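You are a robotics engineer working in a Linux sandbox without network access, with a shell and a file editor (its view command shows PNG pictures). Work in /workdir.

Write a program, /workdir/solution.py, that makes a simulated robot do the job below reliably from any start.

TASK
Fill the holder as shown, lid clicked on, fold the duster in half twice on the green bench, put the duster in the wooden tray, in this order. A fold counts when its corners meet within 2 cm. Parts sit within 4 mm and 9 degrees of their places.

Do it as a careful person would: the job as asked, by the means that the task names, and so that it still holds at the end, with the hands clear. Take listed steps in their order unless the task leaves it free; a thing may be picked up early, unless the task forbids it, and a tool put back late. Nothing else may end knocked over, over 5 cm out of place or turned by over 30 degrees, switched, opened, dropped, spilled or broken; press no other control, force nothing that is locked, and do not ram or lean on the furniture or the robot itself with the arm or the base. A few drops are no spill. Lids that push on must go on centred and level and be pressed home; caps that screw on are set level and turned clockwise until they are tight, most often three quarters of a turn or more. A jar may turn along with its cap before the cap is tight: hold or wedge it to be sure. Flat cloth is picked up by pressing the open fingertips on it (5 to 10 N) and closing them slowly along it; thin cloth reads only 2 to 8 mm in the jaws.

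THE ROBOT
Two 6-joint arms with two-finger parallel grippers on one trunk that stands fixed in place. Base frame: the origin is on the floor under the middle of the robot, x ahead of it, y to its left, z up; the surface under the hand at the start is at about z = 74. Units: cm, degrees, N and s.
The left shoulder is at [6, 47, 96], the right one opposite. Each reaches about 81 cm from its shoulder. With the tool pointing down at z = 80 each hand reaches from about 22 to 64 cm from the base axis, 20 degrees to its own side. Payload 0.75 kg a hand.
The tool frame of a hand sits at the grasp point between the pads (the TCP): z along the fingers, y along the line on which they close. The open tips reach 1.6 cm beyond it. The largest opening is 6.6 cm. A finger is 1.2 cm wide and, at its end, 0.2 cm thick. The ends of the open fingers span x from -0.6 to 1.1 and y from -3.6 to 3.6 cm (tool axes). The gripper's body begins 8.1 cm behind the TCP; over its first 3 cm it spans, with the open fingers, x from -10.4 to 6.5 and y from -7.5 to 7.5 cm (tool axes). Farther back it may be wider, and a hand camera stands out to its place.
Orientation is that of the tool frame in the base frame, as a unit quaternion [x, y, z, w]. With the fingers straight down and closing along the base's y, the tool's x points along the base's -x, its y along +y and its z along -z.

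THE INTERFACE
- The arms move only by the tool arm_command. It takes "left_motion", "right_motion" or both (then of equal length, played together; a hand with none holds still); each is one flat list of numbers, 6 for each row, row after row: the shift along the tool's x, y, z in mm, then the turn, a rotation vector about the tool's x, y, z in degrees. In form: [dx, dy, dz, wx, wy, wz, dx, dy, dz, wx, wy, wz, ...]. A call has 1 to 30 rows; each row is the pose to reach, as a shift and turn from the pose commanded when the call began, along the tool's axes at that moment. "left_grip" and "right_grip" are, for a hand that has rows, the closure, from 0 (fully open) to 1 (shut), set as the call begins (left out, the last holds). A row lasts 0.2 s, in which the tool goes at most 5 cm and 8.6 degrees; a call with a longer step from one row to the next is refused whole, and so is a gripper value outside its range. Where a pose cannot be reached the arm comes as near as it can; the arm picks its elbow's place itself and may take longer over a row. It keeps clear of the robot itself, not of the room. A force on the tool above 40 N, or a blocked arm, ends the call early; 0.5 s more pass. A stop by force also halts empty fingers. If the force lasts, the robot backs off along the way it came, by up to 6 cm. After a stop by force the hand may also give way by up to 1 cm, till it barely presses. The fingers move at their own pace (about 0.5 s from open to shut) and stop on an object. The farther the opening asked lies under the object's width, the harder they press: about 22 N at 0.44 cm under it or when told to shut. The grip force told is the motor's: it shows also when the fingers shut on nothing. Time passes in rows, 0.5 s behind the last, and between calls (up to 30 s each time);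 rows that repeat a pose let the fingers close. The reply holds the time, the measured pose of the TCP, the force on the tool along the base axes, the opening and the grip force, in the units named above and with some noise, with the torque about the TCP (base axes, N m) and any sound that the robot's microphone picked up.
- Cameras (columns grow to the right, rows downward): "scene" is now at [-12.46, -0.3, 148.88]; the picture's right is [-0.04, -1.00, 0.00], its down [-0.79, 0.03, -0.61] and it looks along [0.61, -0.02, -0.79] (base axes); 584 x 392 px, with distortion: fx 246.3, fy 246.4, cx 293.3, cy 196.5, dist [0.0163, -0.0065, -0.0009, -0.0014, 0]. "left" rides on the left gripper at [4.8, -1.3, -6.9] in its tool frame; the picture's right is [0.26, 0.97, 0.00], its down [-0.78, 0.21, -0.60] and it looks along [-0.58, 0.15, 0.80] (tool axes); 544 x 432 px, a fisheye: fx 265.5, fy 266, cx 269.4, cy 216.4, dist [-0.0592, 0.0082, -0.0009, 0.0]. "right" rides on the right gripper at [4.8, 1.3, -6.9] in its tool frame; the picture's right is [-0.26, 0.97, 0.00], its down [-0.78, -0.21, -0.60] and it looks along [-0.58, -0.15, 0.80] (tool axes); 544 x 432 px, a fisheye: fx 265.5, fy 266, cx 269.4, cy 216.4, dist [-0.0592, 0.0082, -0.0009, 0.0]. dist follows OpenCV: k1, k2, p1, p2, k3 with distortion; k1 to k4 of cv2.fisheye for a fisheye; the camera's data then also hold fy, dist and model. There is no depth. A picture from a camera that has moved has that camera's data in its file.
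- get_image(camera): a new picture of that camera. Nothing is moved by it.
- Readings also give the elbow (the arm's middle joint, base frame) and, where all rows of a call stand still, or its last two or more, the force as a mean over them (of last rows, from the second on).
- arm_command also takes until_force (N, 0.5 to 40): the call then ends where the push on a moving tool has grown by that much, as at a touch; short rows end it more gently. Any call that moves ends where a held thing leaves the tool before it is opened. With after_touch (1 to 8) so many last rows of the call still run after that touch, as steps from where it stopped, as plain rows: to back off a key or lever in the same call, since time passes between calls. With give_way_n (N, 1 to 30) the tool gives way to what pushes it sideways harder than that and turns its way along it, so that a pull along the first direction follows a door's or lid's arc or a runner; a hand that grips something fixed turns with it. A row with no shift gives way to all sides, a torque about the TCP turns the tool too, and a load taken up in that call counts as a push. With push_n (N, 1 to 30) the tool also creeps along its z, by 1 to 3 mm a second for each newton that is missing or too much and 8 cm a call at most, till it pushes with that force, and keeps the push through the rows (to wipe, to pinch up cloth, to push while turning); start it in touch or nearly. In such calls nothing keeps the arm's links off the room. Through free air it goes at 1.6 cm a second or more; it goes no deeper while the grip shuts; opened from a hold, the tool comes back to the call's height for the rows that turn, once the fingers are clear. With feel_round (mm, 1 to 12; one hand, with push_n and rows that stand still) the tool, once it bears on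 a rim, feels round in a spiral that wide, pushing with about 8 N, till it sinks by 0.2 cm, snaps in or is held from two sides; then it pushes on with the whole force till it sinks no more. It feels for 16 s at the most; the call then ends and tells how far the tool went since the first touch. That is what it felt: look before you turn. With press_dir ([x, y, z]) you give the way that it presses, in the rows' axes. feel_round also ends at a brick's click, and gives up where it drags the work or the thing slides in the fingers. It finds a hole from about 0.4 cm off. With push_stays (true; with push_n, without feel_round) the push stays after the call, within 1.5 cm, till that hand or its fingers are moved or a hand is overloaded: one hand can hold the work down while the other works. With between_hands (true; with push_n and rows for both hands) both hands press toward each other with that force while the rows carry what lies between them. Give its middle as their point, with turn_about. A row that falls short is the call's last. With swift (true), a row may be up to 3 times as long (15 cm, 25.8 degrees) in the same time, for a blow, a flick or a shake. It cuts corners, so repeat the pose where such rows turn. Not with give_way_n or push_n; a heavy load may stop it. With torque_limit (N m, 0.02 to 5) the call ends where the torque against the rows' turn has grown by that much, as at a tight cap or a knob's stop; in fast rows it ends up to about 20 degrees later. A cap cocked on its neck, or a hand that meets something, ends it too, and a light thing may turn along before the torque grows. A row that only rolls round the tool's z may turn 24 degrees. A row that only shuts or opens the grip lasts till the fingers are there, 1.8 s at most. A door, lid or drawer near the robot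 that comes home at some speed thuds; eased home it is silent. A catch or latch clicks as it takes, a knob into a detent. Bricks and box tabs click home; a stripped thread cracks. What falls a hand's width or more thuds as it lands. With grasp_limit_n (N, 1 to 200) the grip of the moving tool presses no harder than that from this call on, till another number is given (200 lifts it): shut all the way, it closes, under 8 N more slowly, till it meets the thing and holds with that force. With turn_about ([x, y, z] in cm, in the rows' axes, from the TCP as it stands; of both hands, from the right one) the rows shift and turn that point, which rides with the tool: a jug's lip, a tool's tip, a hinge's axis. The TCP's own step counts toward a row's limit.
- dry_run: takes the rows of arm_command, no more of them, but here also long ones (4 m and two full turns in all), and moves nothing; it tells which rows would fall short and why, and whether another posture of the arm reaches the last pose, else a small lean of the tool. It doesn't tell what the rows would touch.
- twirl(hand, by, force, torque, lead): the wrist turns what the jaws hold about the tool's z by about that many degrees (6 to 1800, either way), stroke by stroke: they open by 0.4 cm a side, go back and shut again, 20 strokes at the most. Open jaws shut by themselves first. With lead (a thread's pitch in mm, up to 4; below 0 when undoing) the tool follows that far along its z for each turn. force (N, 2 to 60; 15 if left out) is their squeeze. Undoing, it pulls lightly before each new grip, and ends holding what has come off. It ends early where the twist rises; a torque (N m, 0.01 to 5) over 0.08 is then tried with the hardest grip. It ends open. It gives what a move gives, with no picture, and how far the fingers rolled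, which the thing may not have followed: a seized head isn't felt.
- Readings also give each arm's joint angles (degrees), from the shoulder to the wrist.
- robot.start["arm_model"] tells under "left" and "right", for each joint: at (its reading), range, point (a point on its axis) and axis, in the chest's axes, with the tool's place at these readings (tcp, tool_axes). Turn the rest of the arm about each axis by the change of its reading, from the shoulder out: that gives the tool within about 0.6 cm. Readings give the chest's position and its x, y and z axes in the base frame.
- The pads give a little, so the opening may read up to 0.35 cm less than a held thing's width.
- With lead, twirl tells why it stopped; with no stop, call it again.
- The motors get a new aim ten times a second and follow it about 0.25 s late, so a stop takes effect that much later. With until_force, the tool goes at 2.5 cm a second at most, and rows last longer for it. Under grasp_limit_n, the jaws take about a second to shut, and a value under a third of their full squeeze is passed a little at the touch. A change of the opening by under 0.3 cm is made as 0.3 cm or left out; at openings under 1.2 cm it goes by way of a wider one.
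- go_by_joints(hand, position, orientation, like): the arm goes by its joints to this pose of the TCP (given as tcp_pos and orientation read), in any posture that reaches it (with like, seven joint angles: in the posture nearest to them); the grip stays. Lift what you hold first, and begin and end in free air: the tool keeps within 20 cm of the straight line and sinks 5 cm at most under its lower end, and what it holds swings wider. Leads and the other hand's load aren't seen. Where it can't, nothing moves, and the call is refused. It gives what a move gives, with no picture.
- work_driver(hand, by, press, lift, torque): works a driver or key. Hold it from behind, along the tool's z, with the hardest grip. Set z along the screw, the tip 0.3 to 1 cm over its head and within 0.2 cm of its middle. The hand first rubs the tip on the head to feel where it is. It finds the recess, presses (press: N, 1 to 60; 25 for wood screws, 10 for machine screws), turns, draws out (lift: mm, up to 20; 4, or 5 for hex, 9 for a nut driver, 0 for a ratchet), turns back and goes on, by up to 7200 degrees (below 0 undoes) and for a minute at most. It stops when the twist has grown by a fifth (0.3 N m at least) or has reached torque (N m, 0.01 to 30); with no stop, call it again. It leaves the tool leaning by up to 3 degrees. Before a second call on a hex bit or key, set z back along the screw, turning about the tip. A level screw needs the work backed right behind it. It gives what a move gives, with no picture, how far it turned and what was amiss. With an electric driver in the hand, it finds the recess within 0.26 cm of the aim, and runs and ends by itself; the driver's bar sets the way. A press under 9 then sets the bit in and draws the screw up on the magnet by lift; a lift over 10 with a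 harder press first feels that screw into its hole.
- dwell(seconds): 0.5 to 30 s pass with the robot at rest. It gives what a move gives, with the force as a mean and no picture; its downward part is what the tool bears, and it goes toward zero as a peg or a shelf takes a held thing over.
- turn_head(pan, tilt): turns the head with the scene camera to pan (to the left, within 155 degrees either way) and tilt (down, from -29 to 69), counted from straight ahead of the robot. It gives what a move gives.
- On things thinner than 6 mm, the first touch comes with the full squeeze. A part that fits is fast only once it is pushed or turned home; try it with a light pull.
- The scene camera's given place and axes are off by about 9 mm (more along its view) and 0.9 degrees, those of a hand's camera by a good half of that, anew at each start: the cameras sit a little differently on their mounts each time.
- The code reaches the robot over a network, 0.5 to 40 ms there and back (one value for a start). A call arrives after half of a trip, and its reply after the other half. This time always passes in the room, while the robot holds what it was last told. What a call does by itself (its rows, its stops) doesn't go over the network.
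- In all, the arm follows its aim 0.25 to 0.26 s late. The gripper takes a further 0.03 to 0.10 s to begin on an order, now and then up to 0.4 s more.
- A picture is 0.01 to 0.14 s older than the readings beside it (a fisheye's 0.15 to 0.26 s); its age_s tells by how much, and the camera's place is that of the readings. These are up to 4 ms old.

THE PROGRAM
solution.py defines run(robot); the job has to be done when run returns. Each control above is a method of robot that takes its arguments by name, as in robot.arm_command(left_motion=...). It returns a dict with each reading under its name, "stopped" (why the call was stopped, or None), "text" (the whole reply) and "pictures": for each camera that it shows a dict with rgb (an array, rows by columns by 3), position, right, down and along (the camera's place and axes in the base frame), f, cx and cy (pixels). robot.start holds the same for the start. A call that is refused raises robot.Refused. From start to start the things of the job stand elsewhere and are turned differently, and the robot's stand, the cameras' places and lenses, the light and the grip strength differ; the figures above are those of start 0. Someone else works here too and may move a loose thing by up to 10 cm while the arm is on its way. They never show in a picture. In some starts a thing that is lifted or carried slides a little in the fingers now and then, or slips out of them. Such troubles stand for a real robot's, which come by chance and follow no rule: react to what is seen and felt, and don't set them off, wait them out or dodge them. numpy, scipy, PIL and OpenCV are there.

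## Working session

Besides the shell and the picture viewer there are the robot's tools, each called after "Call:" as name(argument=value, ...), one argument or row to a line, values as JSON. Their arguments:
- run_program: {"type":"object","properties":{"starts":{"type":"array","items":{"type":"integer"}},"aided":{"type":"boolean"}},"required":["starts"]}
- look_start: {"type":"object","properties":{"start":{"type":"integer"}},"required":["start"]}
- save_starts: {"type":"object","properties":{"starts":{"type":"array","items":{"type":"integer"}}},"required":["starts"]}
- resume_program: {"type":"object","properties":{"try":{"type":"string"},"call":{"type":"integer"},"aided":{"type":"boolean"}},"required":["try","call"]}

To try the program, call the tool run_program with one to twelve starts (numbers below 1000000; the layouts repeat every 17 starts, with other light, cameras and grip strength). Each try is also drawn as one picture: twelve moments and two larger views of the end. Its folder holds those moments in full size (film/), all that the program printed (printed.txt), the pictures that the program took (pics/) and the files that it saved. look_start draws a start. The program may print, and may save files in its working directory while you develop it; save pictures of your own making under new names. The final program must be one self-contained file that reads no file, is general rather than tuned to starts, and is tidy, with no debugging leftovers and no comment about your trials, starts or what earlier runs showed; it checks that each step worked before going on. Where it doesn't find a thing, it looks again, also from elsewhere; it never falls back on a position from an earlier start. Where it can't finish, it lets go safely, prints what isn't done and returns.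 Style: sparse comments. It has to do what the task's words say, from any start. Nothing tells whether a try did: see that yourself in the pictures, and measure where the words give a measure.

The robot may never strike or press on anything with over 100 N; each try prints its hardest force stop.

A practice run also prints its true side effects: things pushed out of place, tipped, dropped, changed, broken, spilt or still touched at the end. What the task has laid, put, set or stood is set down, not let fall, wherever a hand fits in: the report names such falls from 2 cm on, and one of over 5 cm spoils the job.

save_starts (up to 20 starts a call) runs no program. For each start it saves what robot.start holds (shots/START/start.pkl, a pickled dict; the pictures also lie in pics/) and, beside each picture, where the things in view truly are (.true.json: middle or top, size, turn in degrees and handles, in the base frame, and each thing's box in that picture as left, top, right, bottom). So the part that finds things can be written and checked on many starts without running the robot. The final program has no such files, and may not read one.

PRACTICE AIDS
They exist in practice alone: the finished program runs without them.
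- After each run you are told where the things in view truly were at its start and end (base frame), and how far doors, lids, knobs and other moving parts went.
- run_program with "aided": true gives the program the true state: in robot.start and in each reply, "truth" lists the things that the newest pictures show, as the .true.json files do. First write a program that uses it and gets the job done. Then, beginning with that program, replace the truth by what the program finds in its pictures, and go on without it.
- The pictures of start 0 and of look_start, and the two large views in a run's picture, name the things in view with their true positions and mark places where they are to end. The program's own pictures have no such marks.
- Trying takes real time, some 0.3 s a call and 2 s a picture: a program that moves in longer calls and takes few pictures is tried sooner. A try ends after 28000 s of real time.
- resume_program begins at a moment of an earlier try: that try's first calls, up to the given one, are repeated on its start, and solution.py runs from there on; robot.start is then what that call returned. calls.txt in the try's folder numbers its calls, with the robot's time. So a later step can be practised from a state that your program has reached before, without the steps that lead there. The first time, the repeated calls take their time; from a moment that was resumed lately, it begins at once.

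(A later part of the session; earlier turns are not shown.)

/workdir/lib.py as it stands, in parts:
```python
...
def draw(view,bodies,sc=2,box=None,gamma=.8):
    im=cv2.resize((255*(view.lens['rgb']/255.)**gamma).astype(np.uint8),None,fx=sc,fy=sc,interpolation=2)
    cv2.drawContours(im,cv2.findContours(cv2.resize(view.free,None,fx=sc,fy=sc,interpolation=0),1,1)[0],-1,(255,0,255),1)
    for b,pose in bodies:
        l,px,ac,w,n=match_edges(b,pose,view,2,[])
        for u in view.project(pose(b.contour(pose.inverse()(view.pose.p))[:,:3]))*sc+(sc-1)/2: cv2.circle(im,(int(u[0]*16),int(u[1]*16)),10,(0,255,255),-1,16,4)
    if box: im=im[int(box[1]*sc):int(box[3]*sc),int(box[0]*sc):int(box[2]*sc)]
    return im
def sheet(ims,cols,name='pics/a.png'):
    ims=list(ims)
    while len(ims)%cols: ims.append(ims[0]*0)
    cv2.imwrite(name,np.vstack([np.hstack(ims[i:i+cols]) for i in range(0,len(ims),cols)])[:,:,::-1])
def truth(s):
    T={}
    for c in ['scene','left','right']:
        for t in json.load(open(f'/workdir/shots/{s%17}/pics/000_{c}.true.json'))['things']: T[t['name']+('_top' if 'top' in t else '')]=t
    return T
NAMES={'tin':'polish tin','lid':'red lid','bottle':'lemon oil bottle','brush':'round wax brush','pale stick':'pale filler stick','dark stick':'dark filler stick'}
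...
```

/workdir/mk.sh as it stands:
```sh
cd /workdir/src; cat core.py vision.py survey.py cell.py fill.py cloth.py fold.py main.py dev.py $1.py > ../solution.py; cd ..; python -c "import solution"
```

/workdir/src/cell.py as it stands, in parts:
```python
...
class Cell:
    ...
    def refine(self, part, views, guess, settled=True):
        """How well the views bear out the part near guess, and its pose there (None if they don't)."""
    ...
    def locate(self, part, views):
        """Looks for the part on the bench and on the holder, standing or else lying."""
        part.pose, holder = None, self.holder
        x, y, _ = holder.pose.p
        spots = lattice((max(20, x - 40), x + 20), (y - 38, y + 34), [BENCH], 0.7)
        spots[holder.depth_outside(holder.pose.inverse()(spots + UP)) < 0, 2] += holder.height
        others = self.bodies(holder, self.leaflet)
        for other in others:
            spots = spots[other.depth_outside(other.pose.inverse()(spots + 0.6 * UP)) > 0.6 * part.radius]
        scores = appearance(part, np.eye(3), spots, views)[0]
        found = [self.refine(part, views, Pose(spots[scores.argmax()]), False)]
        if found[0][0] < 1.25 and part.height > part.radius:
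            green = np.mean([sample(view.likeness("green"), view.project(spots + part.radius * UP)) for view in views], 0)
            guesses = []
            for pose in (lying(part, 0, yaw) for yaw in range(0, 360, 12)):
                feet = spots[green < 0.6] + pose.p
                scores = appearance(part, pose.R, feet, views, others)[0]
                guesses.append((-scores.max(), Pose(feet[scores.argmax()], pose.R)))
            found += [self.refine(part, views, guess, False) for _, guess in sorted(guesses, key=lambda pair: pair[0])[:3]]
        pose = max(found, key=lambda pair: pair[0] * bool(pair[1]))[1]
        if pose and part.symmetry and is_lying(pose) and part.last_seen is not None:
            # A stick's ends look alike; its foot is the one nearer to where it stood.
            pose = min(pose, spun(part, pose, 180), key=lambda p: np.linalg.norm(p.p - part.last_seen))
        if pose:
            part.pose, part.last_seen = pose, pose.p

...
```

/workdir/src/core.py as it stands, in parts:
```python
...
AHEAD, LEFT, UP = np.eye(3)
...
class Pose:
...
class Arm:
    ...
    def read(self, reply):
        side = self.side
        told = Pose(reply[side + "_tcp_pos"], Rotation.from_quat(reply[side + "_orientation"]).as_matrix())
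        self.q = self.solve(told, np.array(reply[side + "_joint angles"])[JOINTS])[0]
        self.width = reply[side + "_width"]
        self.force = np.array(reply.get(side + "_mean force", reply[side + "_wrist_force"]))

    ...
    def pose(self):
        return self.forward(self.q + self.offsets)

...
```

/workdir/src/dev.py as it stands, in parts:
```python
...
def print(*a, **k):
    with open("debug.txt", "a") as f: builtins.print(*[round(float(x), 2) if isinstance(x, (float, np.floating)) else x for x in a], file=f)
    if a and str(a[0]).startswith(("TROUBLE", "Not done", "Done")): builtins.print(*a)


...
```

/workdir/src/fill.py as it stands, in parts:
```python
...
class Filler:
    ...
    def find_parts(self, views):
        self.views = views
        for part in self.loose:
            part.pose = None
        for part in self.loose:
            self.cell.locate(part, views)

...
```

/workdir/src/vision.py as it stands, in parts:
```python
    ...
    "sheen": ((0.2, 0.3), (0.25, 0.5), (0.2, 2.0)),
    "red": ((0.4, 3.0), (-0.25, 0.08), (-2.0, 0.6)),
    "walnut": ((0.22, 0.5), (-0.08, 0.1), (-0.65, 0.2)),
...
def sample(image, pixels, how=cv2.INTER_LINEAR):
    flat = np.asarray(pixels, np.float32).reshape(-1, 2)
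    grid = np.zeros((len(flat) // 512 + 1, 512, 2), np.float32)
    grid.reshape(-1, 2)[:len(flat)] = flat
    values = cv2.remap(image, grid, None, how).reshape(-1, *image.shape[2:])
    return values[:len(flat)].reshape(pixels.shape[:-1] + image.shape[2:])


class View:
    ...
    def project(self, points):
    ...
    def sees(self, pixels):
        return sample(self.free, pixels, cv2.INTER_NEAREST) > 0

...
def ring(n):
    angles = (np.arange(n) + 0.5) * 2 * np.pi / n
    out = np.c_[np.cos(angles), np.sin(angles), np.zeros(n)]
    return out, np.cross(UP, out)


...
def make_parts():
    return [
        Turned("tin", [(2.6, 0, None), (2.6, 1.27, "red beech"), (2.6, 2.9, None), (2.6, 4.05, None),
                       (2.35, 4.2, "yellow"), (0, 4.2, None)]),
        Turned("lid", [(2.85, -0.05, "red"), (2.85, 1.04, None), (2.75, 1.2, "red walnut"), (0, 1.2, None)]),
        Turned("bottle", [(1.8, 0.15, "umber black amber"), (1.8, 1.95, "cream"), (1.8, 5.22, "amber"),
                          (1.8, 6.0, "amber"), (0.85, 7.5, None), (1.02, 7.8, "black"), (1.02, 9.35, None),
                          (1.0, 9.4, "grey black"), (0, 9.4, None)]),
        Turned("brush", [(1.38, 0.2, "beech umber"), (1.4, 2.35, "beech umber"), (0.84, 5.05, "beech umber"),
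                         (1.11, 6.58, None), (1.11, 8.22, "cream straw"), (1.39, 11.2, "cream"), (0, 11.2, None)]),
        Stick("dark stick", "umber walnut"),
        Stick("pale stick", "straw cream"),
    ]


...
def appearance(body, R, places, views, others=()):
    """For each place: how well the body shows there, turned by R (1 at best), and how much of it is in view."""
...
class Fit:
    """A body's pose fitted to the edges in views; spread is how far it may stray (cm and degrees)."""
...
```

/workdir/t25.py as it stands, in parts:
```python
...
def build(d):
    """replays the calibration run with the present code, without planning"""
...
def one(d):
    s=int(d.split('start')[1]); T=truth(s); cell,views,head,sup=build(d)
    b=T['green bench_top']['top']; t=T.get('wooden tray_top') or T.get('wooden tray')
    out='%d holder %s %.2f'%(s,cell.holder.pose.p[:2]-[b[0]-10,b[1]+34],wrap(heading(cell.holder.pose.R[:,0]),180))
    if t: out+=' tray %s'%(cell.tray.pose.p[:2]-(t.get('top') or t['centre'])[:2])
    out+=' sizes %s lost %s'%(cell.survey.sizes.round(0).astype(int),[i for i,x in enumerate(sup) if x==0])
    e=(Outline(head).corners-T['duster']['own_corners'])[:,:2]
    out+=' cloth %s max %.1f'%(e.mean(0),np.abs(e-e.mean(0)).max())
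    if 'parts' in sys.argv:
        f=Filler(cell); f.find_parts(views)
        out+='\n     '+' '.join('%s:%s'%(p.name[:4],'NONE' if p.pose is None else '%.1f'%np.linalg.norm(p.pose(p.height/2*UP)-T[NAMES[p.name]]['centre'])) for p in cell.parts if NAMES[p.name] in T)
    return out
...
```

```bash
cd /workdir && sed -i 's/Outline(head)/Outline(head,[])/' t25.py && cat > t43.py <<'E'
from t25 import *
import pickle,copy
def cache(d):
    s=int(d.split('start')[1]); cell,views,head,sup=build(d); cell.robot=None; cell.rig.robot=None
    pickle.dump((cell,views,truth(s)),open('/tmp/parts_%d.pkl'%s,'wb'))
if __name__=='__main__':
    import glob
    with Pool(2) as P: P.map(cache,sorted(glob.glob('runs/024_*')))
E
cat lib.py | head -50; time python t43.py; ls -la /tmp/parts_*; ls runs | grep -E "start2$"
```

```text
import pickle,json,sys,os
for f in os.environ.get('MODS','core vision survey cell fill').split():
    exec(compile(open(f'/workdir/src/{f}.py').read(),f'/workdir/src/{f}.py','exec'))
np.set_printoptions(precision=2,suppress=True,linewidth=200)
def draw(view,bodies,sc=2,box=None,gamma=.8):
    im=cv2.resize((255*(view.lens['rgb']/255.)**gamma).astype(np.uint8),None,fx=sc,fy=sc,interpolation=2)
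    cv2.drawContours(im,cv2.findContours(cv2.resize(view.free,None,fx=sc,fy=sc,interpolation=0),1,1)[0],-1,(255,0,255),1)
    for b,pose in bodies:
        l,px,ac,w,n=match_edges(b,pose,view,2,[])
        for u in view.project(pose(b.contour(pose.inverse()(view.pose.p))[:,:3]))*sc+(sc-1)/2: cv2.circle(im,(int(u[0]*16),int(u[1]*16)),10,(0,255,255),-1,16,4)
    if box: im=im[int(box[1]*sc):int(box[3]*sc),int(box[0]*sc):int(box[2]*sc)]
    return im
def sheet(ims,cols,name='pics/a.png'):
    ims=list(ims)
    while len(ims)%cols: ims.append(ims[0]*0)
    cv2.imwrite(name,np.vstack([np.hstack(ims[i:i+cols]) for i in range(0,len(ims),cols)])[:,:,::-1])
def truth(s):
    T={}
    for c in ['scene','left','right']:
        for t in json.load(open(f'/workdir/shots/{s%17}/pics/000_{c}.true.json'))['things']: T[t['name']+('_top' if 'top' in t else '')]=t
    return T
NAMES={'tin':'polish tin','lid':'red lid','bottle':'lemon oil bottle','brush':'round wax brush','pale stick':'pale filler stick','dark stick':'dark filler stick'}
class Replay:
    class Refused(Exception): pass
    def __init__(s,d):
        L=pickle.load(open(d+'/log.pkl','rb'));s.start=L['start'];s.log=L['log'];s.n=0;s.truth={};s.extra=L.get('extra')
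    def __getattr__(s,name):
        def f(**kw):
            nm,k,r=s.log[s.n];s.n+=1;assert nm==name,(nm,name,s.n);return r
        return f
def DEV(*a): return ''
def view_at(cell,n):
    log=cell.robot.log
    r=next(log[i][2] for i in range(n-1,-1,-1) if 'left_tcp_pos' in log[i][2])
    for a in cell.rig.arms:
        a.q=np.array(r[a.side+'_joint angles'])[JOINTS];a.read(r)
    (c,p),=log[n-1][2]['pictures'].items()
    v=View(p,None if c=='scene' else getattr(cell.rig,c))
    if c=='scene': v.pose=cell.survey.head_pose(v)
    return v
def truth_at(cell,n):
    T={}
    for r in [cell.robot.start]+[l[2] for l in cell.robot.log[:n]]:
        for t in r.get('truth') or []: T[t['name']+('_top' if 'top' in t else '')]=t
    return T
-rw-r--r-- 1 agent agent 159737820 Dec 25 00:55 /tmp/parts_18.pkl
-rw-r--r-- 1 agent agent 159737839 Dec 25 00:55 /tmp/parts_19.pkl
-rw-r--r-- 1 agent agent 159737839 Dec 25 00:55 /tmp/parts_21.pkl
-rw-r--r-- 1 agent agent 159738033 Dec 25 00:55 /tmp/parts_23.pkl
-rw-r--r-- 1 agent agent 159737858 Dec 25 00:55 /tmp/parts_25.pkl
-rw-r--r-- 1 agent agent 159737842 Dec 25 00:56 /tmp/parts_26.pkl
-rw-r--r-- 1 agent agent 159737857 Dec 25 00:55 /tmp/parts_27.pkl
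-rw-r--r-- 1 agent agent 159738026 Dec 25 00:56 /tmp/parts_28.pkl
-rw-r--r-- 1 agent agent 159737978 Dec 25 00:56 /tmp/parts_30.pkl
-rw-r--r-- 1 agent agent 159737857 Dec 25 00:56 /tmp/parts_31.pkl
-rw-r--r-- 1 agent agent 159737858 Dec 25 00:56 /tmp/parts_32.pkl
-rw-r--r-- 1 agent agent 159737820 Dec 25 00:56 /tmp/parts_33.pkl
018_start2
real	1m39.064s
user	3m4.144s
sys	0m6.365s
```

```bash
cd /workdir && cat > t44.py <<'E'
import os; os.environ['MODS']='core vision survey cell fill cloth'
from lib import *
import lib,builtins
from multiprocessing import Pool
def load(s):
    cell,views,T=pickle.load(open('/tmp/parts_%d.pkl'%s,'rb'))
    cell.parts=make_parts()
    for v in views: v.maps={}
    return cell,views,T
def one(s):
    lib.print=lambda *a,**k:None
    cell,views,T=load(s)
    f=Filler(cell); f.find_parts(views)
    return '%d '%s+' '.join('%s:%s'%(p.name[:4],'NONE' if p.pose is None else '%.1f'%np.linalg.norm(p.pose(p.height/2*UP)-T[NAMES[p.name]]['centre'])) for p in cell.parts if NAMES[p.name] in T)
S=[18,19,21,23,25,26,27,28,30,31,32,33]
if __name__=='__main__':
    with Pool(2) as P:
        for o in P.imap(one,[int(a) for a in sys.argv[1:]] or S): builtins.print(o)
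E
time python t44.py
cat > t45.py <<'E'
from t44 import *
ims=[]
for s in (18,19,33):
    cell,views,T=load(s); tin=cell.parts[0]; c=np.array(T['polish tin']['centre']); P=Pose([c[0],c[1],74])
    print(s,c, appearance(tin,np.eye(3),P.p[None],views), cell.refine(tin,views,P,False)[0])
    for v in views:
        u=v.project(c); x,y=np.clip(u,60,[484,372]).astype(int)
        ims.append(draw(v,[],2,(x-60,y-60,x+60,y+60)))
sheet(ims,6)
E
python t45.py
```

```text
18 tin:41.1 lid:0.3 bott:0.3 brus:0.3 dark:0.3 pale:0.3
19 tin:0.2 lid:0.3 bott:0.2 brus:0.2 dark:0.3 pale:0.2
21 tin:0.3 lid:0.2 bott:0.2 brus:0.4 dark:0.3 pale:0.2
23 tin:0.3 lid:0.2 bott:0.2 brus:0.3 dark:0.3 pale:0.3
25 tin:0.4 lid:0.3 bott:0.3 brus:0.5 dark:0.5 pale:0.3
26 tin:0.1 lid:0.2 bott:0.2 brus:0.1 dark:0.1 pale:0.1
27 tin:0.8 lid:0.9 bott:0.8 brus:0.8 dark:0.9 pale:0.7
28 tin:0.2 lid:0.2 bott:0.1 brus:0.1 dark:0.2 pale:0.2
30 tin:0.7 lid:0.7 bott:0.9 brus:0.7 dark:0.6 pale:0.8
31 tin:0.6 lid:0.7 bott:0.8 brus:0.9 dark:0.7 pale:0.7
32 tin:0.6 lid:0.6 bott:0.6 brus:0.6 dark:0.5 pale:0.6
33 tin:NONE lid:0.9 bott:0.9 brus:0.8 dark:0.9 pale:0.8
  refine tin 0.23266288621921888 0.6907514450867052 346 [43.4  41.28 74.16] -8.813709746861841e-06
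18 [43.2 41.5 76.1] (array([0.17]), array([4.05])) 0.923414331305924
  refine tin 0.6290918407332058 0.6484375 384 [53.4  21.02 74.03] 2.0729837699571224e-05
19 [53.2 21.  76.1] (array([0.61]), array([4.33])) 1.2775293407332058
  refine tin -0.5015072637229061 0.827922077922078 308 [30.35 44.43 74.24] -1.7766861622818862e-07
33 [29.6 44.4 76.1] (array([-0.62]), array([3.06])) 0.32641481419917184
real	1m49.642s
user	3m9.390s
sys	0m13.865s
```

View /workdir/pics/a.png

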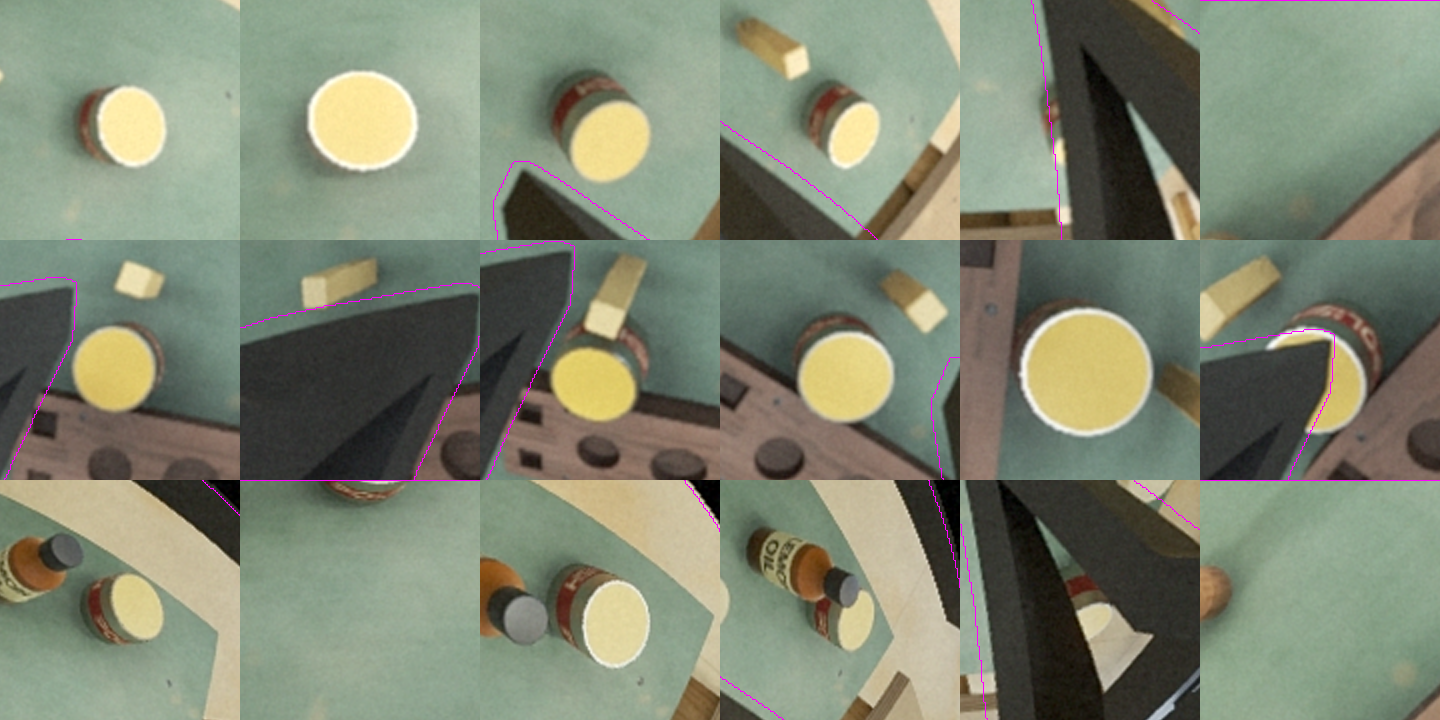

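```bash
cd /workdir && cat > t45.py <<'E'
from t44 import *
lib.print=lambda *a,**k:None
for s in S:
    cell,views,T=load(s); tin=cell.parts[0]; c=np.array(T['polish tin']['centre']); P=Pose([c[0],c[1],74])
    P=Fit(tin,views,P,[.5,.5,.2,.4,.4,.01],(8,5,3,2,2)).pose
    o=[]
    for v in views:
        px=v.project(P(np.r_[1.2*ring(8)[0]+4.2*UP])); k=v.sees(px)
        if k.sum()>5: o.append(np.median(sample(v.tones,px[k]),0))
    o=np.array(o); print(s,o.min(0),o.max(0))
E
python t45.py
```

```text
18 [0.25 0.22 0.42] [0.28 0.32 0.46]
19 [0.31 0.45 0.35] [0.34 0.63 0.47]
21 [0.29 0.37 0.38] [0.3  0.46 0.43]
23 [0.27 0.31 0.32] [0.3  0.54 0.48]
25 [0.16 0.27 0.38] [0.29 0.43 0.45]
26 [0.25 0.27 0.34] [0.29 0.54 0.47]
27 [0.3  0.44 0.34] [0.33 0.59 0.5 ]
28 [0.22 0.29 0.3 ] [0.29 0.48 0.48]
30 [0.28 0.39 0.39] [0.31 0.51 0.45]
31 [0.21 0.3  0.34] [0.29 0.43 0.43]
32 [0.28 0.42 0.37] [0.3  0.59 0.42]
33 [0.22 0.14 0.34] [0.23 0.21 0.37]
```

```bash
cd /workdir && python - <<'E'
p='src/vision.py'; s=open(p).read()
s=s.replace('''    "red": (''','''    "wax": ((0.18, 0.4), (0.13, 0.8), (0.0, 2.0)),
    "red": (''',1)
s=s.replace('(2.35, 4.2, "yellow")','(2.35, 4.2, "wax")')
open(p,'w').write(s)
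p='src/cell.py'; s=open(p).read()
s=s.replace("""        found = [self.refine(part, views, Pose(spots[scores.argmax()]), False)]
        if found[0][0] < 1.25 and part.height > part.radius:
""","""        found = [(0, None)]
        for _ in range(3):
            if max(merit for merit, _ in found) < 1.25:
                spot = spots[scores.argmax()]
                scores[np.linalg.norm(spots - spot, axis=1) < 4] = -1
                found.append(self.refine(part, views, Pose(spot), False))
        if max(merit for merit, _ in found) < 1.25 and part.height > part.radius:
""")
open(p,'w').write(s)
E
time python t44.py; ls runs | grep -E "start2$|start02$"; ls runs | tail -60 | tr '\n' ' '
```

```text
18 tin:0.3 lid:0.3 bott:0.3 brus:0.3 dark:0.3 pale:0.3
19 tin:0.2 lid:0.3 bott:0.2 brus:0.2 dark:0.3 pale:0.2
21 tin:0.3 lid:0.2 bott:0.2 brus:0.4 dark:0.3 pale:0.2
23 tin:0.3 lid:0.2 bott:0.2 brus:0.3 dark:0.3 pale:0.3
25 tin:0.4 lid:0.3 bott:0.3 brus:0.5 dark:0.5 pale:0.3
26 tin:0.1 lid:0.2 bott:0.2 brus:0.1 dark:0.1 pale:0.1
27 tin:0.8 lid:0.9 bott:0.8 brus:0.8 dark:0.9 pale:0.7
28 tin:0.2 lid:0.2 bott:0.1 brus:0.1 dark:0.2 pale:0.2
30 tin:0.7 lid:0.7 bott:0.9 brus:0.7 dark:0.6 pale:0.8
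31 tin:0.6 lid:0.7 bott:0.8 brus:0.9 dark:0.7 pale:0.7
32 tin:0.6 lid:0.6 bott:0.6 brus:0.6 dark:0.5 pale:0.6
33 tin:0.8 lid:0.9 bott:0.9 brus:0.8 dark:0.9 pale:0.8
018_start2
020_start14 021_start14 022_start14 023_start14 024_start18 024_start19 024_start21 024_start23 024_start25 024_start26 024_start27 024_start28 024_start30 024_start31 024_start32 024_start33 025_start14 026_start14 027_start14 028_start14 029_start14 030_start14 031_start14 032_start14 033_start14 034_start14 035_start14 036_start14 037_start14 038_start14 039_start14 040_start14 041_start14 042_start14 043_start14 044_start13 044_start4 044_start6 045_start4 046_start4 047_start4 048_start14 049_start0 049_start11 049_start12 049_start14 049_start3 049_start4 049_start6 049_start9 050_start4 051_start14 052_start14 053_start14 054_start0 054_start12 054_start14 054_start3 054_start4 054_start9 
real	1m29.775s
user	2m32.196s
sys	0m12.760s
```

```bash
cd /workdir && sh mk.sh t_all; cat sum.sh dbg.sh
```

```text
for d in /workdir/runs/$1*; do echo "== $d"; awk '/^time/{f=1} f||/SETBACK|TROUBLE/' $d/debug.txt | grep -v "${X:-bear\|ends\|^landings\|outline\|^time\|^corner}" | sed 's/\.0\b//g' | cut -c1-${W:-150}; done
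# dbg.sh run-prefix : cloth part and setbacks
for d in /workdir/runs/$1*; do echo "== $d"; awk '/^time/{f=1} f||/SETBACK|TROUBLE|^left|^right/' $d/debug.txt | cut -c1-${W:-190}; done
```

Call:
run_program(
  starts=[34,35,36,37,38,39,41,42,44,47],
  aided=true,
)

```text
start 34: the program ran to its end; ended at 781 s after 289 calls; force stops 0; side effects: none; picture: runs/055_start34/film.png
truly, at the start (base frame, cm): polish tin middle [42.6, 28.0, 76.1], turned -127.0 degrees; lemon oil bottle middle [49.0, 45.1, 78.7], turned 162.0 degrees; round wax brush middle [49.6, 22.2, 79.6], turned -173.0 degrees; pale filler stick middle [43.6, 42.2, 77.1], turned 76.0 degrees; dark filler stick middle [29.1, 27.3, 77.1], turned -91.0 degrees; red lid middle [39.0, 18.1, 74.6], turned 103.0 degrees; duster middle [49.1, -3.8, 74.0], its own corners [[31.6, 14.1, 74.1], [31.5, -20.2, 74.1], [65.7, -21.0, 74.1], [65.8, 13.4, 74.1]], 100% lying open; green bench top [65.0, -3.0, 74.0], turned -90.0 degrees; wooden tray top [45.5, -36.4, 74.5], turned -105.0 degrees; leaflet middle [80.7, 25.6, 87.3], turned -107.0 degrees
truly, at the end (base frame, cm): polish tin middle [55.1, 38.6, 77.1], turned -72.0 degrees; lemon oil bottle middle [55.1, 31.8, 79.7], turned -148.0 degrees; round wax brush middle [54.9, 26.5, 80.6], turned -114.0 degrees; pale filler stick middle [43.6, 42.2, 77.1], turned 76.0 degrees; dark filler stick middle [28.5, 25.8, 74.8], turned -87.0 degrees; red lid middle [55.1, 38.6, 78.8], turned 142.0 degrees; duster middle [37.4, -0.7, 74.1], its own corners [[29.5, 17.2, 74.2], [29.2, -17.2, 74.2], [29.4, -17.7, 74.1], [29.8, 16.5, 74.1]], 53% lying open; green bench top [65.0, -3.0, 74.0], turned -90.0 degrees; wooden tray top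 [45.5, -36.4, 74.5], turned -105.0 degrees; wooden tray middle [45.5, -36.4, 75.5], turned -105.0 degrees
TROUBLE there is no room for the hand at the dark stick
state filled.pkl 262
state f1.pkl 288
TROUBLE the folded duster lies where the hands can't fold it again

start 35: the program ran to its end; ended at 808 s after 336 calls; force stops 0; side effects: none; picture: runs/055_start35/film.png
truly, at the start (base frame, cm): polish tin middle [43.2, 41.5, 76.1], turned 173.0 degrees; lemon oil bottle middle [53.6, 24.0, 78.7], turned 21.0 degrees; round wax brush middle [43.6, 18.5, 79.6], turned 106.0 degrees; pale filler stick middle [43.3, 31.1, 77.1], turned -120.0 degrees; dark filler stick middle [36.4, 28.2, 77.1], turned -25.0 degrees; red lid middle [35.8, 20.1, 74.6], turned -146.0 degrees; duster middle [55.4, -4.8, 74.0], its own corners [[37.5, 12.7, 74.1], [38.3, -21.7, 74.1], [72.4, -21.5, 74.1], [71.6, 12.8, 74.1]], 100% lying open; green bench top [70.0, -8.0, 74.0], turned -90.0 degrees; wooden tray top [57.9, -45.8, 74.5], turned -88.0 degrees
truly, at the end (base frame, cm): polish tin middle [59.9, 33.7, 77.1], turned -136.0 degrees; lemon oil bottle middle [60.1, 26.7, 79.7], turned 66.0 degrees; round wax brush middle [59.9, 21.5, 80.6], turned 105.0 degrees; pale filler stick middle [45.8, 20.7, 74.8], turned -140.0 degrees; dark filler stick middle [62.2, 16.6, 78.1], turned -89.0 degrees; red lid middle [59.9, 33.7, 78.8], turned -86.0 degrees; duster middle [40.1, -5.3, 74.8], its own corners [[32.9, 2.8, 74.1], [31.1, 2.1, 74.2], [31.0, 3.0, 74.1], [33.4, 2.1, 74.2]], 27% lying open; green bench top [70.0, -8.0, 74.0], turned -90.0 degrees; wooden tray top [57.9, -45.8, 74.5], turned -88.0 degrees; wooden tray middle [57.9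, -45.8, 75.5], turned -88.0 degrees
TROUBLE there is no room for the hand at the pale stick
state filled.pkl 275
state f1.pkl 304
state f2.pkl 335
TROUBLE the folded duster lies where the hand can't draw it into the tray

start 36: the program ran to its end; ended at 756 s after 341 calls; force stops 0; side effects: none; picture: runs/055_start36/film.png
truly, at the start (base frame, cm): polish tin middle [53.2, 21.0, 76.1], turned 99.0 degrees; lemon oil bottle middle [38.3, 22.6, 78.7], turned 89.0 degrees; round wax brush middle [40.6, 45.1, 79.6], turned -74.0 degrees; pale filler stick middle [47.9, 21.5, 77.1], turned 169.0 degrees; dark filler stick middle [48.9, 38.5, 77.1], turned 12.0 degrees; red lid middle [37.9, 31.0, 74.6], turned 60.0 degrees; duster middle [56.7, -9.5, 74.0], its own corners [[38.9, 8.1, 74.1], [39.5, -26.3, 74.1], [73.6, -26.3, 74.1], [73.1, 8.0, 74.1]], 100% lying open; green bench top [70.0, -8.0, 74.0], turned -90.0 degrees; wooden tray top [47.2, -46.2, 74.5], turned -80.0 degrees; wooden tray middle [47.2, -46.2, 75.5], turned -80.0 degrees
truly, at the end (base frame, cm): polish tin middle [60.1, 33.6, 77.1], turned 169.0 degrees; lemon oil bottle middle [60.0, 26.8, 79.7], turned 139.0 degrees; round wax brush middle [60.1, 21.4, 80.6], turned -74.0 degrees; pale filler stick middle [58.0, 16.6, 78.1], turned 90.0 degrees; dark filler stick middle [62.1, 16.7, 78.1], turned 0.0 degrees; red lid middle [60.1, 33.6, 78.8], turned 110.0 degrees; duster middle [44.7, -46.1, 75.0], its own corners [[35.5, -38.3, 74.6], [35.4, -40.8, 74.9], [35.4, -39.2, 74.7], [35.8, -39.0, 74.7]], 26% lying open; green bench top [70.0, -8.0, 74.0], turned -90.0 degrees; wooden tray top [47.2, -46.2, 74.5], turned -80.0 degrees; wooden tray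 middle [47.2, -46.2, 75.5], turned -80.0 degrees
state filled.pkl 245
state f1.pkl 290
state f2.pkl 321

start 37: the program ran to its end; ended at 669 s after 298 calls; force stops 0; side effects: none; picture: runs/055_start37/film.png
truly, at the start (base frame, cm): polish tin middle [36.4, 29.0, 76.1], turned -5.0 degrees; lemon oil bottle middle [26.7, 48.6, 78.7], turned 24.0 degrees; round wax brush middle [24.7, 40.5, 79.6], turned -137.0 degrees; pale filler stick middle [30.2, 33.5, 77.1], turned -83.0 degrees; dark filler stick middle [39.6, 57.8, 77.1], turned -53.0 degrees; red lid middle [27.3, 26.4, 74.6], turned 106.0 degrees; duster middle [39.9, 1.3, 74.0], its own corners [[20.8, 17.4, 74.1], [24.0, -16.8, 74.1], [58.1, -14.2, 74.1], [54.8, 20.0, 74.1]], 100% lying open; green bench top [60.0, 2.0, 74.0], turned -90.0 degrees; wooden tray top [47.4, -35.8, 74.5], turned -75.0 degrees
truly, at the end (base frame, cm): polish tin middle [50.2, 43.6, 77.1], turned 45.0 degrees; lemon oil bottle middle [50.1, 36.9, 79.7], turned 74.0 degrees; round wax brush middle [50.1, 31.3, 80.6], turned -86.0 degrees; pale filler stick middle [47.9, 26.6, 78.1], turned 0.0 degrees; dark filler stick middle [52.2, 26.6, 78.1], turned 0.0 degrees; red lid middle [50.2, 43.6, 78.8], turned 156.0 degrees; duster middle [46.7, -38.3, 75.1], its own corners [[36.4, -33.6, 74.6], [36.1, -34.3, 74.9], [35.9, -34.8, 74.8], [36.4, -35.4, 74.7]], 25% lying open; green bench top [60.0, 2.0, 74.0], turned -90.0 degrees; wooden tray top [47.4, -35.8, 74.5], turned -75.0 degrees; wooden tray middle [47.4, -35.8, 75.5], turned -75.0 degrees
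state filled.pkl 227
state f1.pkl 252
state f2.pkl 280

start 38: the program ran to its end; ended at 691 s after 304 calls; force stops 0; side effects: none; picture: runs/055_start38/film.png
truly, at the start (base frame, cm): polish tin middle [45.1, 20.2, 76.1], turned 174.0 degrees; lemon oil bottle middle [28.3, 36.7, 78.7], turned 114.0 degrees; round wax brush middle [55.0, 48.4, 79.6], turned 48.0 degrees; pale filler stick middle [42.3, 38.7, 77.1], turned -110.0 degrees; dark filler stick middle [47.3, 27.7, 77.1], turned 65.0 degrees; red lid middle [36.2, 23.6, 74.6], turned 104.0 degrees; duster middle [43.7, -6.0, 74.0], its own corners [[26.7, 12.4, 74.1], [25.7, -22.0, 74.1], [59.9, -23.6, 74.1], [60.7, 10.7, 74.1]], 100% lying open; green bench top [65.0, -3.0, 74.0], turned -90.0 degrees; wooden tray top [55.1, -39.1, 74.5], turned -94.0 degrees
truly, at the end (base frame, cm): polish tin middle [55.0, 38.7, 77.1], turned -135.0 degrees; lemon oil bottle middle [55.1, 31.9, 79.7], turned 164.0 degrees; round wax brush middle [55.1, 26.4, 80.6], turned 99.0 degrees; pale filler stick middle [53.0, 21.6, 78.1], turned -90.0 degrees; dark filler stick middle [57.0, 21.6, 78.1], turned 90.0 degrees; red lid middle [55.0, 38.7, 78.8], turned 153.0 degrees; duster middle [52.5, -38.7, 74.9], its own corners [[45.4, -28.8, 74.6], [45.4, -30.4, 74.9], [44.5, -30.6, 74.7], [44.4, -30.7, 74.6]], 27% lying open; green bench top [65.0, -3.0, 74.0], turned -90.0 degrees; wooden tray top [55.1, -39.1, 74.5], turned -94.0 degrees; wooden tray middle [55.1, -39.1, 75.5], turned -94.0 degrees
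state filled.pkl 226
state f1.pkl 257
state f2.pkl 288

start 39: the program did not end by itself; ended at 170 s after 70 calls; force stops 0; side effects: none; picture: runs/055_start39/film.png
truly, at the start (base frame, cm): polish tin middle [44.1, 8.6, 76.1], turned 127.0 degrees; lemon oil bottle middle [52.2, 24.5, 78.7], turned 74.0 degrees; round wax brush middle [38.4, 35.4, 79.6], turned 77.0 degrees; pale filler stick middle [51.1, 16.3, 77.1], turned -40.0 degrees; dark filler stick middle [38.1, 15.2, 77.1], turned -160.0 degrees; red lid middle [41.0, 26.1, 74.6], turned -126.0 degrees; duster middle [49.4, -19.0, 74.0], its own corners [[32.3, -0.7, 74.1], [31.5, -35.0, 74.1], [65.6, -36.5, 74.1], [66.5, -2.2, 74.1]], 100% lying open; green bench top [70.0, -18.0, 74.0], turned -90.0 degrees; wooden tray top [45.8, -51.6, 74.5], turned -97.0 degrees; wooden tray middle [45.8, -51.6, 75.5], turned -97.0 degrees
truly, at the end (base frame, cm): polish tin middle [44.1, 8.6, 76.1], turned 127.0 degrees; lemon oil bottle middle [52.2, 24.5, 78.7], turned 74.0 degrees; round wax brush middle [38.4, 35.4, 79.6], turned 77.0 degrees; pale filler stick middle [51.1, 16.3, 77.1], turned -40.0 degrees; dark filler stick middle [38.1, 15.2, 77.1], turned -160.0 degrees; red lid middle [41.0, 26.1, 74.6], turned -126.0 degrees; duster middle [49.4, -19.0, 74.0], its own corners [[32.3, -0.7, 74.1], [31.5, -35.0, 74.1], [65.6, -36.5, 74.1], [66.5, -2.2, 74.1]], 100% lying open; green bench top [70.0, -18.0, 74.0], turned -90.0 degrees; wooden tray top [45.8, -51.6, 74.5], turned -97.0 degrees; wooden tray middle [45.8, -51.6, 75.5], turned -97.0 degrees

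start 41: the program ran to its end; ended at 553 s after 269 calls; force stops 0; side effects: none; picture: runs/055_start41/film.png
truly, at the start (base frame, cm): polish tin middle [41.7, 12.3, 76.1], turned 31.0 degrees; lemon oil bottle middle [36.5, 31.3, 78.7], turned -80.0 degrees; round wax brush middle [49.4, 38.6, 79.6], turned 31.0 degrees; pale filler stick middle [48.8, 17.7, 77.1], turned -63.0 degrees; dark filler stick middle [40.7, 42.2, 77.1], turned 78.0 degrees; red lid middle [29.4, 21.4, 74.6], turned -35.0 degrees; duster middle [45.6, -12.7, 74.0], its own corners [[30.1, 7.0, 74.1], [26.4, -27.2, 74.1], [60.3, -31.5, 74.1], [64.0, 2.6, 74.1]], 100% lying open; green bench top [65.0, -13.0, 74.0], turned -90.0 degrees; wooden tray top [41.0, -50.3, 74.5], turned -83.0 degrees
truly, at the end (base frame, cm): polish tin middle [55.1, 28.6, 77.1], turned 82.0 degrees; lemon oil bottle middle [55.1, 21.7, 79.7], turned -30.0 degrees; round wax brush middle [54.9, 16.5, 80.6], turned 81.0 degrees; pale filler stick middle [53.0, 11.6, 78.1], turned -90.0 degrees; dark filler stick middle [57.2, 11.6, 78.1], turned 0.0 degrees; red lid middle [55.1, 28.6, 78.8], turned 16.0 degrees; duster middle [37.1, -5.0, 74.1], its own corners [[28.7, 12.8, 74.2], [29.1, -21.7, 74.2], [29.3, -22.1, 74.1], [29.2, 12.1, 74.1]], 53% lying open; green bench top [65.0, -13.0, 74.0], turned -90.0 degrees; wooden tray top [41.0, -50.3, 74.5], turned -83.0 degrees; wooden tray middle [41.0, -50.3, 75.5], turned -83.0 degrees
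state filled.pkl 239
state f1.pkl 268
TROUBLE the folded duster lies where the hands can't fold it again

start 42: the program ran to its end; ended at 657 s after 303 calls; force stops 0; side effects: none; picture: runs/055_start42/film.png
truly, at the start (base frame, cm): polish tin middle [40.7, 20.7, 76.1], turned -104.0 degrees; lemon oil bottle middle [41.3, 39.5, 78.7], turned -97.0 degrees; round wax brush middle [49.6, 29.5, 79.6], turned 103.0 degrees; pale filler stick middle [37.8, 32.3, 77.1], turned 117.0 degrees; dark filler stick middle [56.9, 46.0, 77.1], turned -82.0 degrees; red lid middle [29.5, 40.2, 74.6], turned 76.0 degrees; duster middle [47.6, -4.9, 74.0], its own corners [[30.5, 13.4, 74.1], [29.7, -20.9, 74.1], [63.8, -22.4, 74.1], [64.6, 11.9, 74.1]], 100% lying open; green bench top [65.0, -3.0, 74.0], turned -90.0 degrees; wooden tray top [55.9, -43.3, 74.5], turned -63.0 degrees
truly, at the end (base frame, cm): polish tin middle [55.0, 38.7, 77.1], turned -60.0 degrees; lemon oil bottle middle [55.1, 31.9, 79.7], turned -87.0 degrees; round wax brush middle [55.1, 26.4, 80.6], turned 154.0 degrees; pale filler stick middle [53.0, 21.6, 78.1], turned -179.0 degrees; dark filler stick middle [57.2, 21.6, 78.1], turned 0.0 degrees; red lid middle [55.0, 38.7, 78.8], turned 127.0 degrees; duster middle [54.2, -45.6, 75.0], its own corners [[42.3, -42.2, 74.6], [43.9, -45.1, 74.9], [43.1, -43.5, 74.8], [42.9, -42.5, 74.7]], 27% lying open; green bench top [65.0, -3.0, 74.0], turned -90.0 degrees; wooden tray top [55.9, -43.3, 74.5], turned -63.0 degrees; wooden tray middle [55.9, -43.3, 75.5], turned -63.0 degrees
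state filled.pkl 225
state f1.pkl 253
state f2.pkl 286

start 44: the program ran to its end; ended at 630 s after 299 calls; force stops 0; side effects: none; picture: runs/055_start44/film.png
truly, at the start (base frame, cm): polish tin middle [39.9, 10.6, 76.1], turned 103.0 degrees; lemon oil bottle middle [42.5, 20.4, 78.7], turned 161.0 degrees; round wax brush middle [31.6, 20.5, 79.6], turned 103.0 degrees; pale filler stick middle [33.5, 12.0, 77.1], turned -106.0 degrees; dark filler stick middle [31.2, 25.6, 77.1], turned -178.0 degrees; red lid middle [32.7, 31.7, 74.6], turned -170.0 degrees; duster middle [47.2, -11.3, 74.0], its own corners [[31.1, 7.9, 74.1], [28.5, -26.4, 74.1], [62.5, -29.6, 74.1], [65.1, 4.6, 74.1]], 100% lying open; green bench top [65.0, -13.0, 74.0], turned -90.0 degrees; wooden tray top [47.5, -51.8, 74.5], turned -89.0 degrees; wooden tray middle [47.5, -51.8, 75.5], turned -89.0 degrees
truly, at the end (base frame, cm): polish tin middle [55.1, 28.5, 77.1], turned 154.0 degrees; lemon oil bottle middle [55.0, 21.7, 79.7], turned -148.0 degrees; round wax brush middle [55.1, 16.4, 80.6], turned 153.0 degrees; pale filler stick middle [52.9, 11.7, 78.1], turned -180.0 degrees; dark filler stick middle [57.1, 11.7, 78.1], turned 180.0 degrees; red lid middle [55.1, 28.5, 78.8], turned -89.0 degrees; duster middle [37.2, -5.1, 74.1], its own corners [[29.4, 13.0, 74.1], [28.5, -21.4, 74.2], [29.0, -22.1, 74.1], [29.8, 12.1, 74.1]], 53% lying open; green bench top [65.0, -13.0, 74.0], turned -90.0 degrees; wooden tray top [47.5, -51.8, 74.5], turned -89.0 degrees; wooden tray middle [47.5, -51.8, 75.5], turned -89.0 degrees
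state filled.pkl 272
state f1.pkl 298
TROUBLE the folded duster lies where the hands can't fold it again

start 47: the simulator could not run this start; take another
```

```bash
cd /workdir; cat runs/055_start39/printed.txt | tail -5; tail -5 runs/055_start39/debug.txt; for s in 35 36 37 38 42; do X="bear\|ends\|^landings\|outline\|^time\|pinched\|^plan \[\|^corner" sh sum.sh 055_start$s; done
```

```text
  refine tin 0.42 0.71 273 [44.44  8.9  73.95] 0.0
  refine tin 0.6 0.2 66 [ 27.43 -11.17  76.55] [0.11 0.99 0.01]
  refine tin 0.59 0.15 62 [ 27.77 -11.11  76.52] [-0.09  1.   -0.01]
  refine tin 0.57 0.21 29 [ 33.71 -19.87  76.58] [ 0.49  0.87 -0.  ]
  refine lid 0.76 0.77 258 [41.33 26.51 74.07] -0.0
== /workdir/runs/055_start35
  SETBACK the pale stick is not held as it should be # 197 0
  SETBACK the parts no longer stand where they stood # 216 3.25
  SETBACK there is no room for the hand at the pale stick # 228 6.55
  SETBACK there is no room for the hand at the pale stick # 237 6.55
  SETBACK there is no room for the hand at the pale stick # 246 6.55
  SETBACK there is no room for the hand at the pale stick # 255 6.55
  SETBACK there is no room for the hand at the pale stick # 264 6.55
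  SETBACK there is no room for the hand at the pale stick # 273 6.55
TROUBLE there is no room for the hand at the pale stick
    true [[37.5,12.7],[38.3,-21.7],[72.4,-21.5],[71.6,12.8]] top 74.2 w 6.55 6.59 pairs 34.1 all 48.9
298 hanging [[26.4,12.5,76.7],[26.6,-21.8,77.1],[27,-22.3,77.2],[26.6,11.3,77]] top 93.9 w 0.19 0.21 pairs 1.3 all 34.8
    true [[31.7,12.9],[32,-21.6,74.2],[32.3,-22.2],[32.2,12]] top 75.3 w 3.3 3.3 pairs 1 all 35.1
plan -1 [32.12 -5.   74.  ] [(0, 25), (0, 0)]
  band [0.19 0.11] [1.17 1.43]
329 hanging [[27.6,3,77.4],[23.7,0.6,77.8],[24.8,1.7,76.9],[26.3,2.6,78.5]] top 94.3 w 0.21 0.21 pairs 1.8 all 4.6
    true [[32.9,2.8],[31.1,2.1,74.2],[31,3],[33.4,2.1,74.2]] top 78.1 w 3.3 3.3 pairs 0.9 all 2.6
TROUBLE the folded duster lies where the hand can't draw it into the tray
== /workdir/runs/055_start36
  SETBACK the parts no longer stand where they stood # 76 6.58
    true [[38.9,8.1],[39.5,-26.3],[73.6,-26.3],[73.1,8]] top 74.2 w 2.21 6.6 pairs 34.2 all 48.9
262 drawn [0.5 0.  3.1] [1.4 0.5 4.2] [[35.5,7.9],[35.9,-26.3],[70.1,-26.7],[69.7,7.7]] top 74.2 w 4.5 4.49 pairs 34.2 all 48.9
    true [[35.5,8],[35.8,-26.4],[70,-26.7],[69.7,7.7]] top 74.2 w 4.51 4.5 pairs 34.2 all 48.9
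284 hanging [[25.3,12.9,77.4],[26.3,-21.4,77.1],[27,-21.9,77.3],[25.5,11.4,77.7]] top 94.2 w 0.2 0.2 pairs 1.5 all 34.8
    true [[31.6,12.5],[31.9,-21.9,74.2],[32.5,-22.6],[32.1,11.5]] top 75.5 w 3.3 3.3 pairs 1.1 all 35.1
plan -1 [31.88 -5.   74.  ] [(0, 25), (0, 0)]
  band [0.23 0.11] [1.02 1.23]
315 hanging [[28,2.3,76.4],[23.9,0.2,76.5],[24.9,1.9,76.7],[27.6,2.8,76.8]] top 93.9 w 0.18 0.18 pairs 2 all 4.6
    true [[30.9,2],[29.9,0.9,74.4],[30.7,2.6,74.2],[31.3,2.1]] top 77.6 w 3.29 3.29 pairs 1.5 all 1.9
332 horn [[30.9,2],[30.2,0.4,74.3],[30.8,2.3,74.3],[31.3,1.9,74.2]] top 76.9 w 3.29 0.16 pairs 1.8 all 2
335 towed [[35.5,-38.3,74.6],[35.4,-40.8,74.9],[35.4,-39.2,74.7],[35.8,-39,74.7]] top 76.8 w 3.29 0.16 pairs 1.6 all 2.5
    true [[35.5,-38.3,74.6],[35.4,-40.8,74.9],[35.4,-39.2,74.7],[35.8,-39,74.7]] top 76.9 w 3.29 2.37 pairs 1.6 all 2.5
in tray [[-10.2, 9.1], [-9.6, -9], [6.9, -8.7], [6.8, 7.6]]
== /workdir/runs/055_start37
  SETBACK the parts no longer stand where they stood # 71 6.56
    true [[20.8,17.4],[24,-16.8],[58.1,-14.2],[54.8,20]] top 74.2 w 2.21 6.59 pairs 34.2 all 48.9
246 hanging [[21.1,14,76.4],[20.9,-20.3,76.7],[21.2,-21,76.8],[21.3,13.3,76.7]] top 93.5 w 0.19 0.24 pairs 0.8 all 35
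    true [[28.5,14.4,74.2],[28.3,-20.1,74.2],[28.8,-20.6],[29,13.6]] top 75.3 w 3.29 3.32 pairs 0.9 all 35
plan -1 [28.62 -5.   74.  ] [(-1, 18), (-1, 0)]
  band [0.31 0.07] [0.89 1.23]
274 hanging [[22.4,2.6,76.2],[18.3,1.4,76.8],[19.5,1.8,76.2],[22.2,2.3,76.1]] top 93.8 w 0.22 0.19 pairs 1.4 all 4.3
    true [[28.8,3.2],[27.2,2.6,74.3],[27.1,2.9,74.2],[28.2,1.7]] top 78.5 w 3.32 3.27 pairs 1.6 all 1.7
289 horn [[29.5,1.4],[28,0.4,74.3],[27.9,0.5,74.2],[28.9,-0.4]] top 77.4 w 3.32 0.24 pairs 1.8 all 1.9
292 towed [[36.6,-33.6,74.6],[36.3,-34.6,74.8],[36.2,-34.9,74.8],[36.7,-35.5,74.7]] top 78.2 w 3.32 0.24 pairs 1.1 all 1.9
    true [[36.4,-33.6,74.6],[36.1,-34.3,74.9],[35.9,-34.8,74.8],[36.4,-35.4,74.7]] top 78.7 w 3.32 2.46 pairs 0.8 all 1.8
in tray [[-10, 4.5], [-6.7, -13.2], [6.9, -10.6], [6.4, 6]]
== /workdir/runs/055_start38
    true [[26.7,12.4],[25.7,-22],[59.9,-23.6],[60.7,10.7]] top 74.2 w 2.21 6.6 pairs 34.2 all 49
251 hanging [[21.4,12.6,76.6],[21.2,-21.7,76.6],[21.5,-22.4,76.7],[21.5,11.8,77]] top 93.5 w 0.23 0.2 pairs 0.9 all 35
    true [[28.7,12.4,74.2],[28.7,-22,74.2],[29.1,-22.7],[29.2,11.6]] top 75.4 w 3.33 3.3 pairs 0.9 all 35.1
plan -1 [29.12 -5.   74.  ] [(0, 25), (0, 0)]
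  band [0.29 0.1 ] [1.22 1.49]
282 hanging [[21.8,3.2,77.2],[19.1,2,77.8],[20.4,1.6,76.7],[21.9,2.5,76.8]] top 94.3 w 0.3 0.16 pairs 1.7 all 3
    true [[29,2.9],[28.7,2.9,74.4],[28,2.6,74.2],[28.2,1.5]] top 77.6 w 3.3 3.27 pairs 1.1 all 1.6
295 horn [[29.2,2.5],[29.1,2.3,74.4],[28.3,2,74.3],[28.5,0.9,74.2]] top 76.6 w 3.3 0.16 pairs 1.1 all 1.7
298 towed [[45.4,-28.8,74.6],[45.4,-30.5,74.9],[44.4,-30.7,74.7],[44.4,-30.7,74.6]] top 77 w 3.3 0.16 pairs 1.7 all 2.1
    true [[45.4,-28.8,74.6],[45.4,-30.4,74.9],[44.5,-30.6,74.7],[44.4,-30.7,74.6]] top 76.7 w 3.3 2.36 pairs 1.6 all 2.1
in tray [[-9.1, 9.5], [-9, -9.3], [4.7, -8.3], [6.4, 7.3]]
== /workdir/runs/055_start42
  SETBACK the parts no longer stand where they stood # 43 6.6
    true [[30.5,13.4],[29.7,-20.9],[63.8,-22.4],[64.6,11.9]] top 74.2 w 2.21 6.6 pairs 34.1 all 48.9
247 hanging [[21.1,12.3,76.9],[20.9,-22.1,77.1],[21.4,-22.7,77.1],[21.2,11.5,77.4]] top 93.9 w 0.21 0.23 pairs 0.9 all 35
    true [[28.8,12.4,74.2],[28.6,-22.1,74.2],[28.9,-22.7],[29.4,11.5]] top 75.3 w 3.31 3.31 pairs 1.1 all 35.1
plan -1 [29. -5. 74.] [(-4, 18), (-4, 0)]
  band [0.41 0.05] [1.13 1.31]
280 hanging [[23.1,1.6,76],[19.2,-0.9,76.1],[20.7,1.4,76.6],[22.2,2,76.7]] top 93.9 w 0.23 0.18 pairs 2.8 all 4.6
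    true [[27.9,1.6],[27,0.2,74.3],[28.1,2.3,74.2],[28.4,1.8]] top 77.4 w 3.33 3.29 pairs 1.7 all 2.4
294 horn [[27.9,1.4],[27.6,-0.3,74.4],[28.2,1.9,74.2],[28.5,1.6]] top 76.7 w 3.33 0.23 pairs 1.8 all 2.3
297 towed [[42.4,-42.3,74.6],[44,-45.3,74.9],[43.2,-43.6,74.8],[43,-42.6,74.7]] top 77.3 w 3.33 0.18 pairs 1.9 all 3.4
    true [[42.3,-42.2,74.6],[43.9,-45.1,74.9],[43.1,-43.5,74.8],[42.9,-42.5,74.7]] top 77.1 w 3.33 2.37 pairs 1.8 all 3.3
in tray [[-10.5, 6.8], [-8.1, -13], [4.1, -12.4], [5.3, 6.7]]
```

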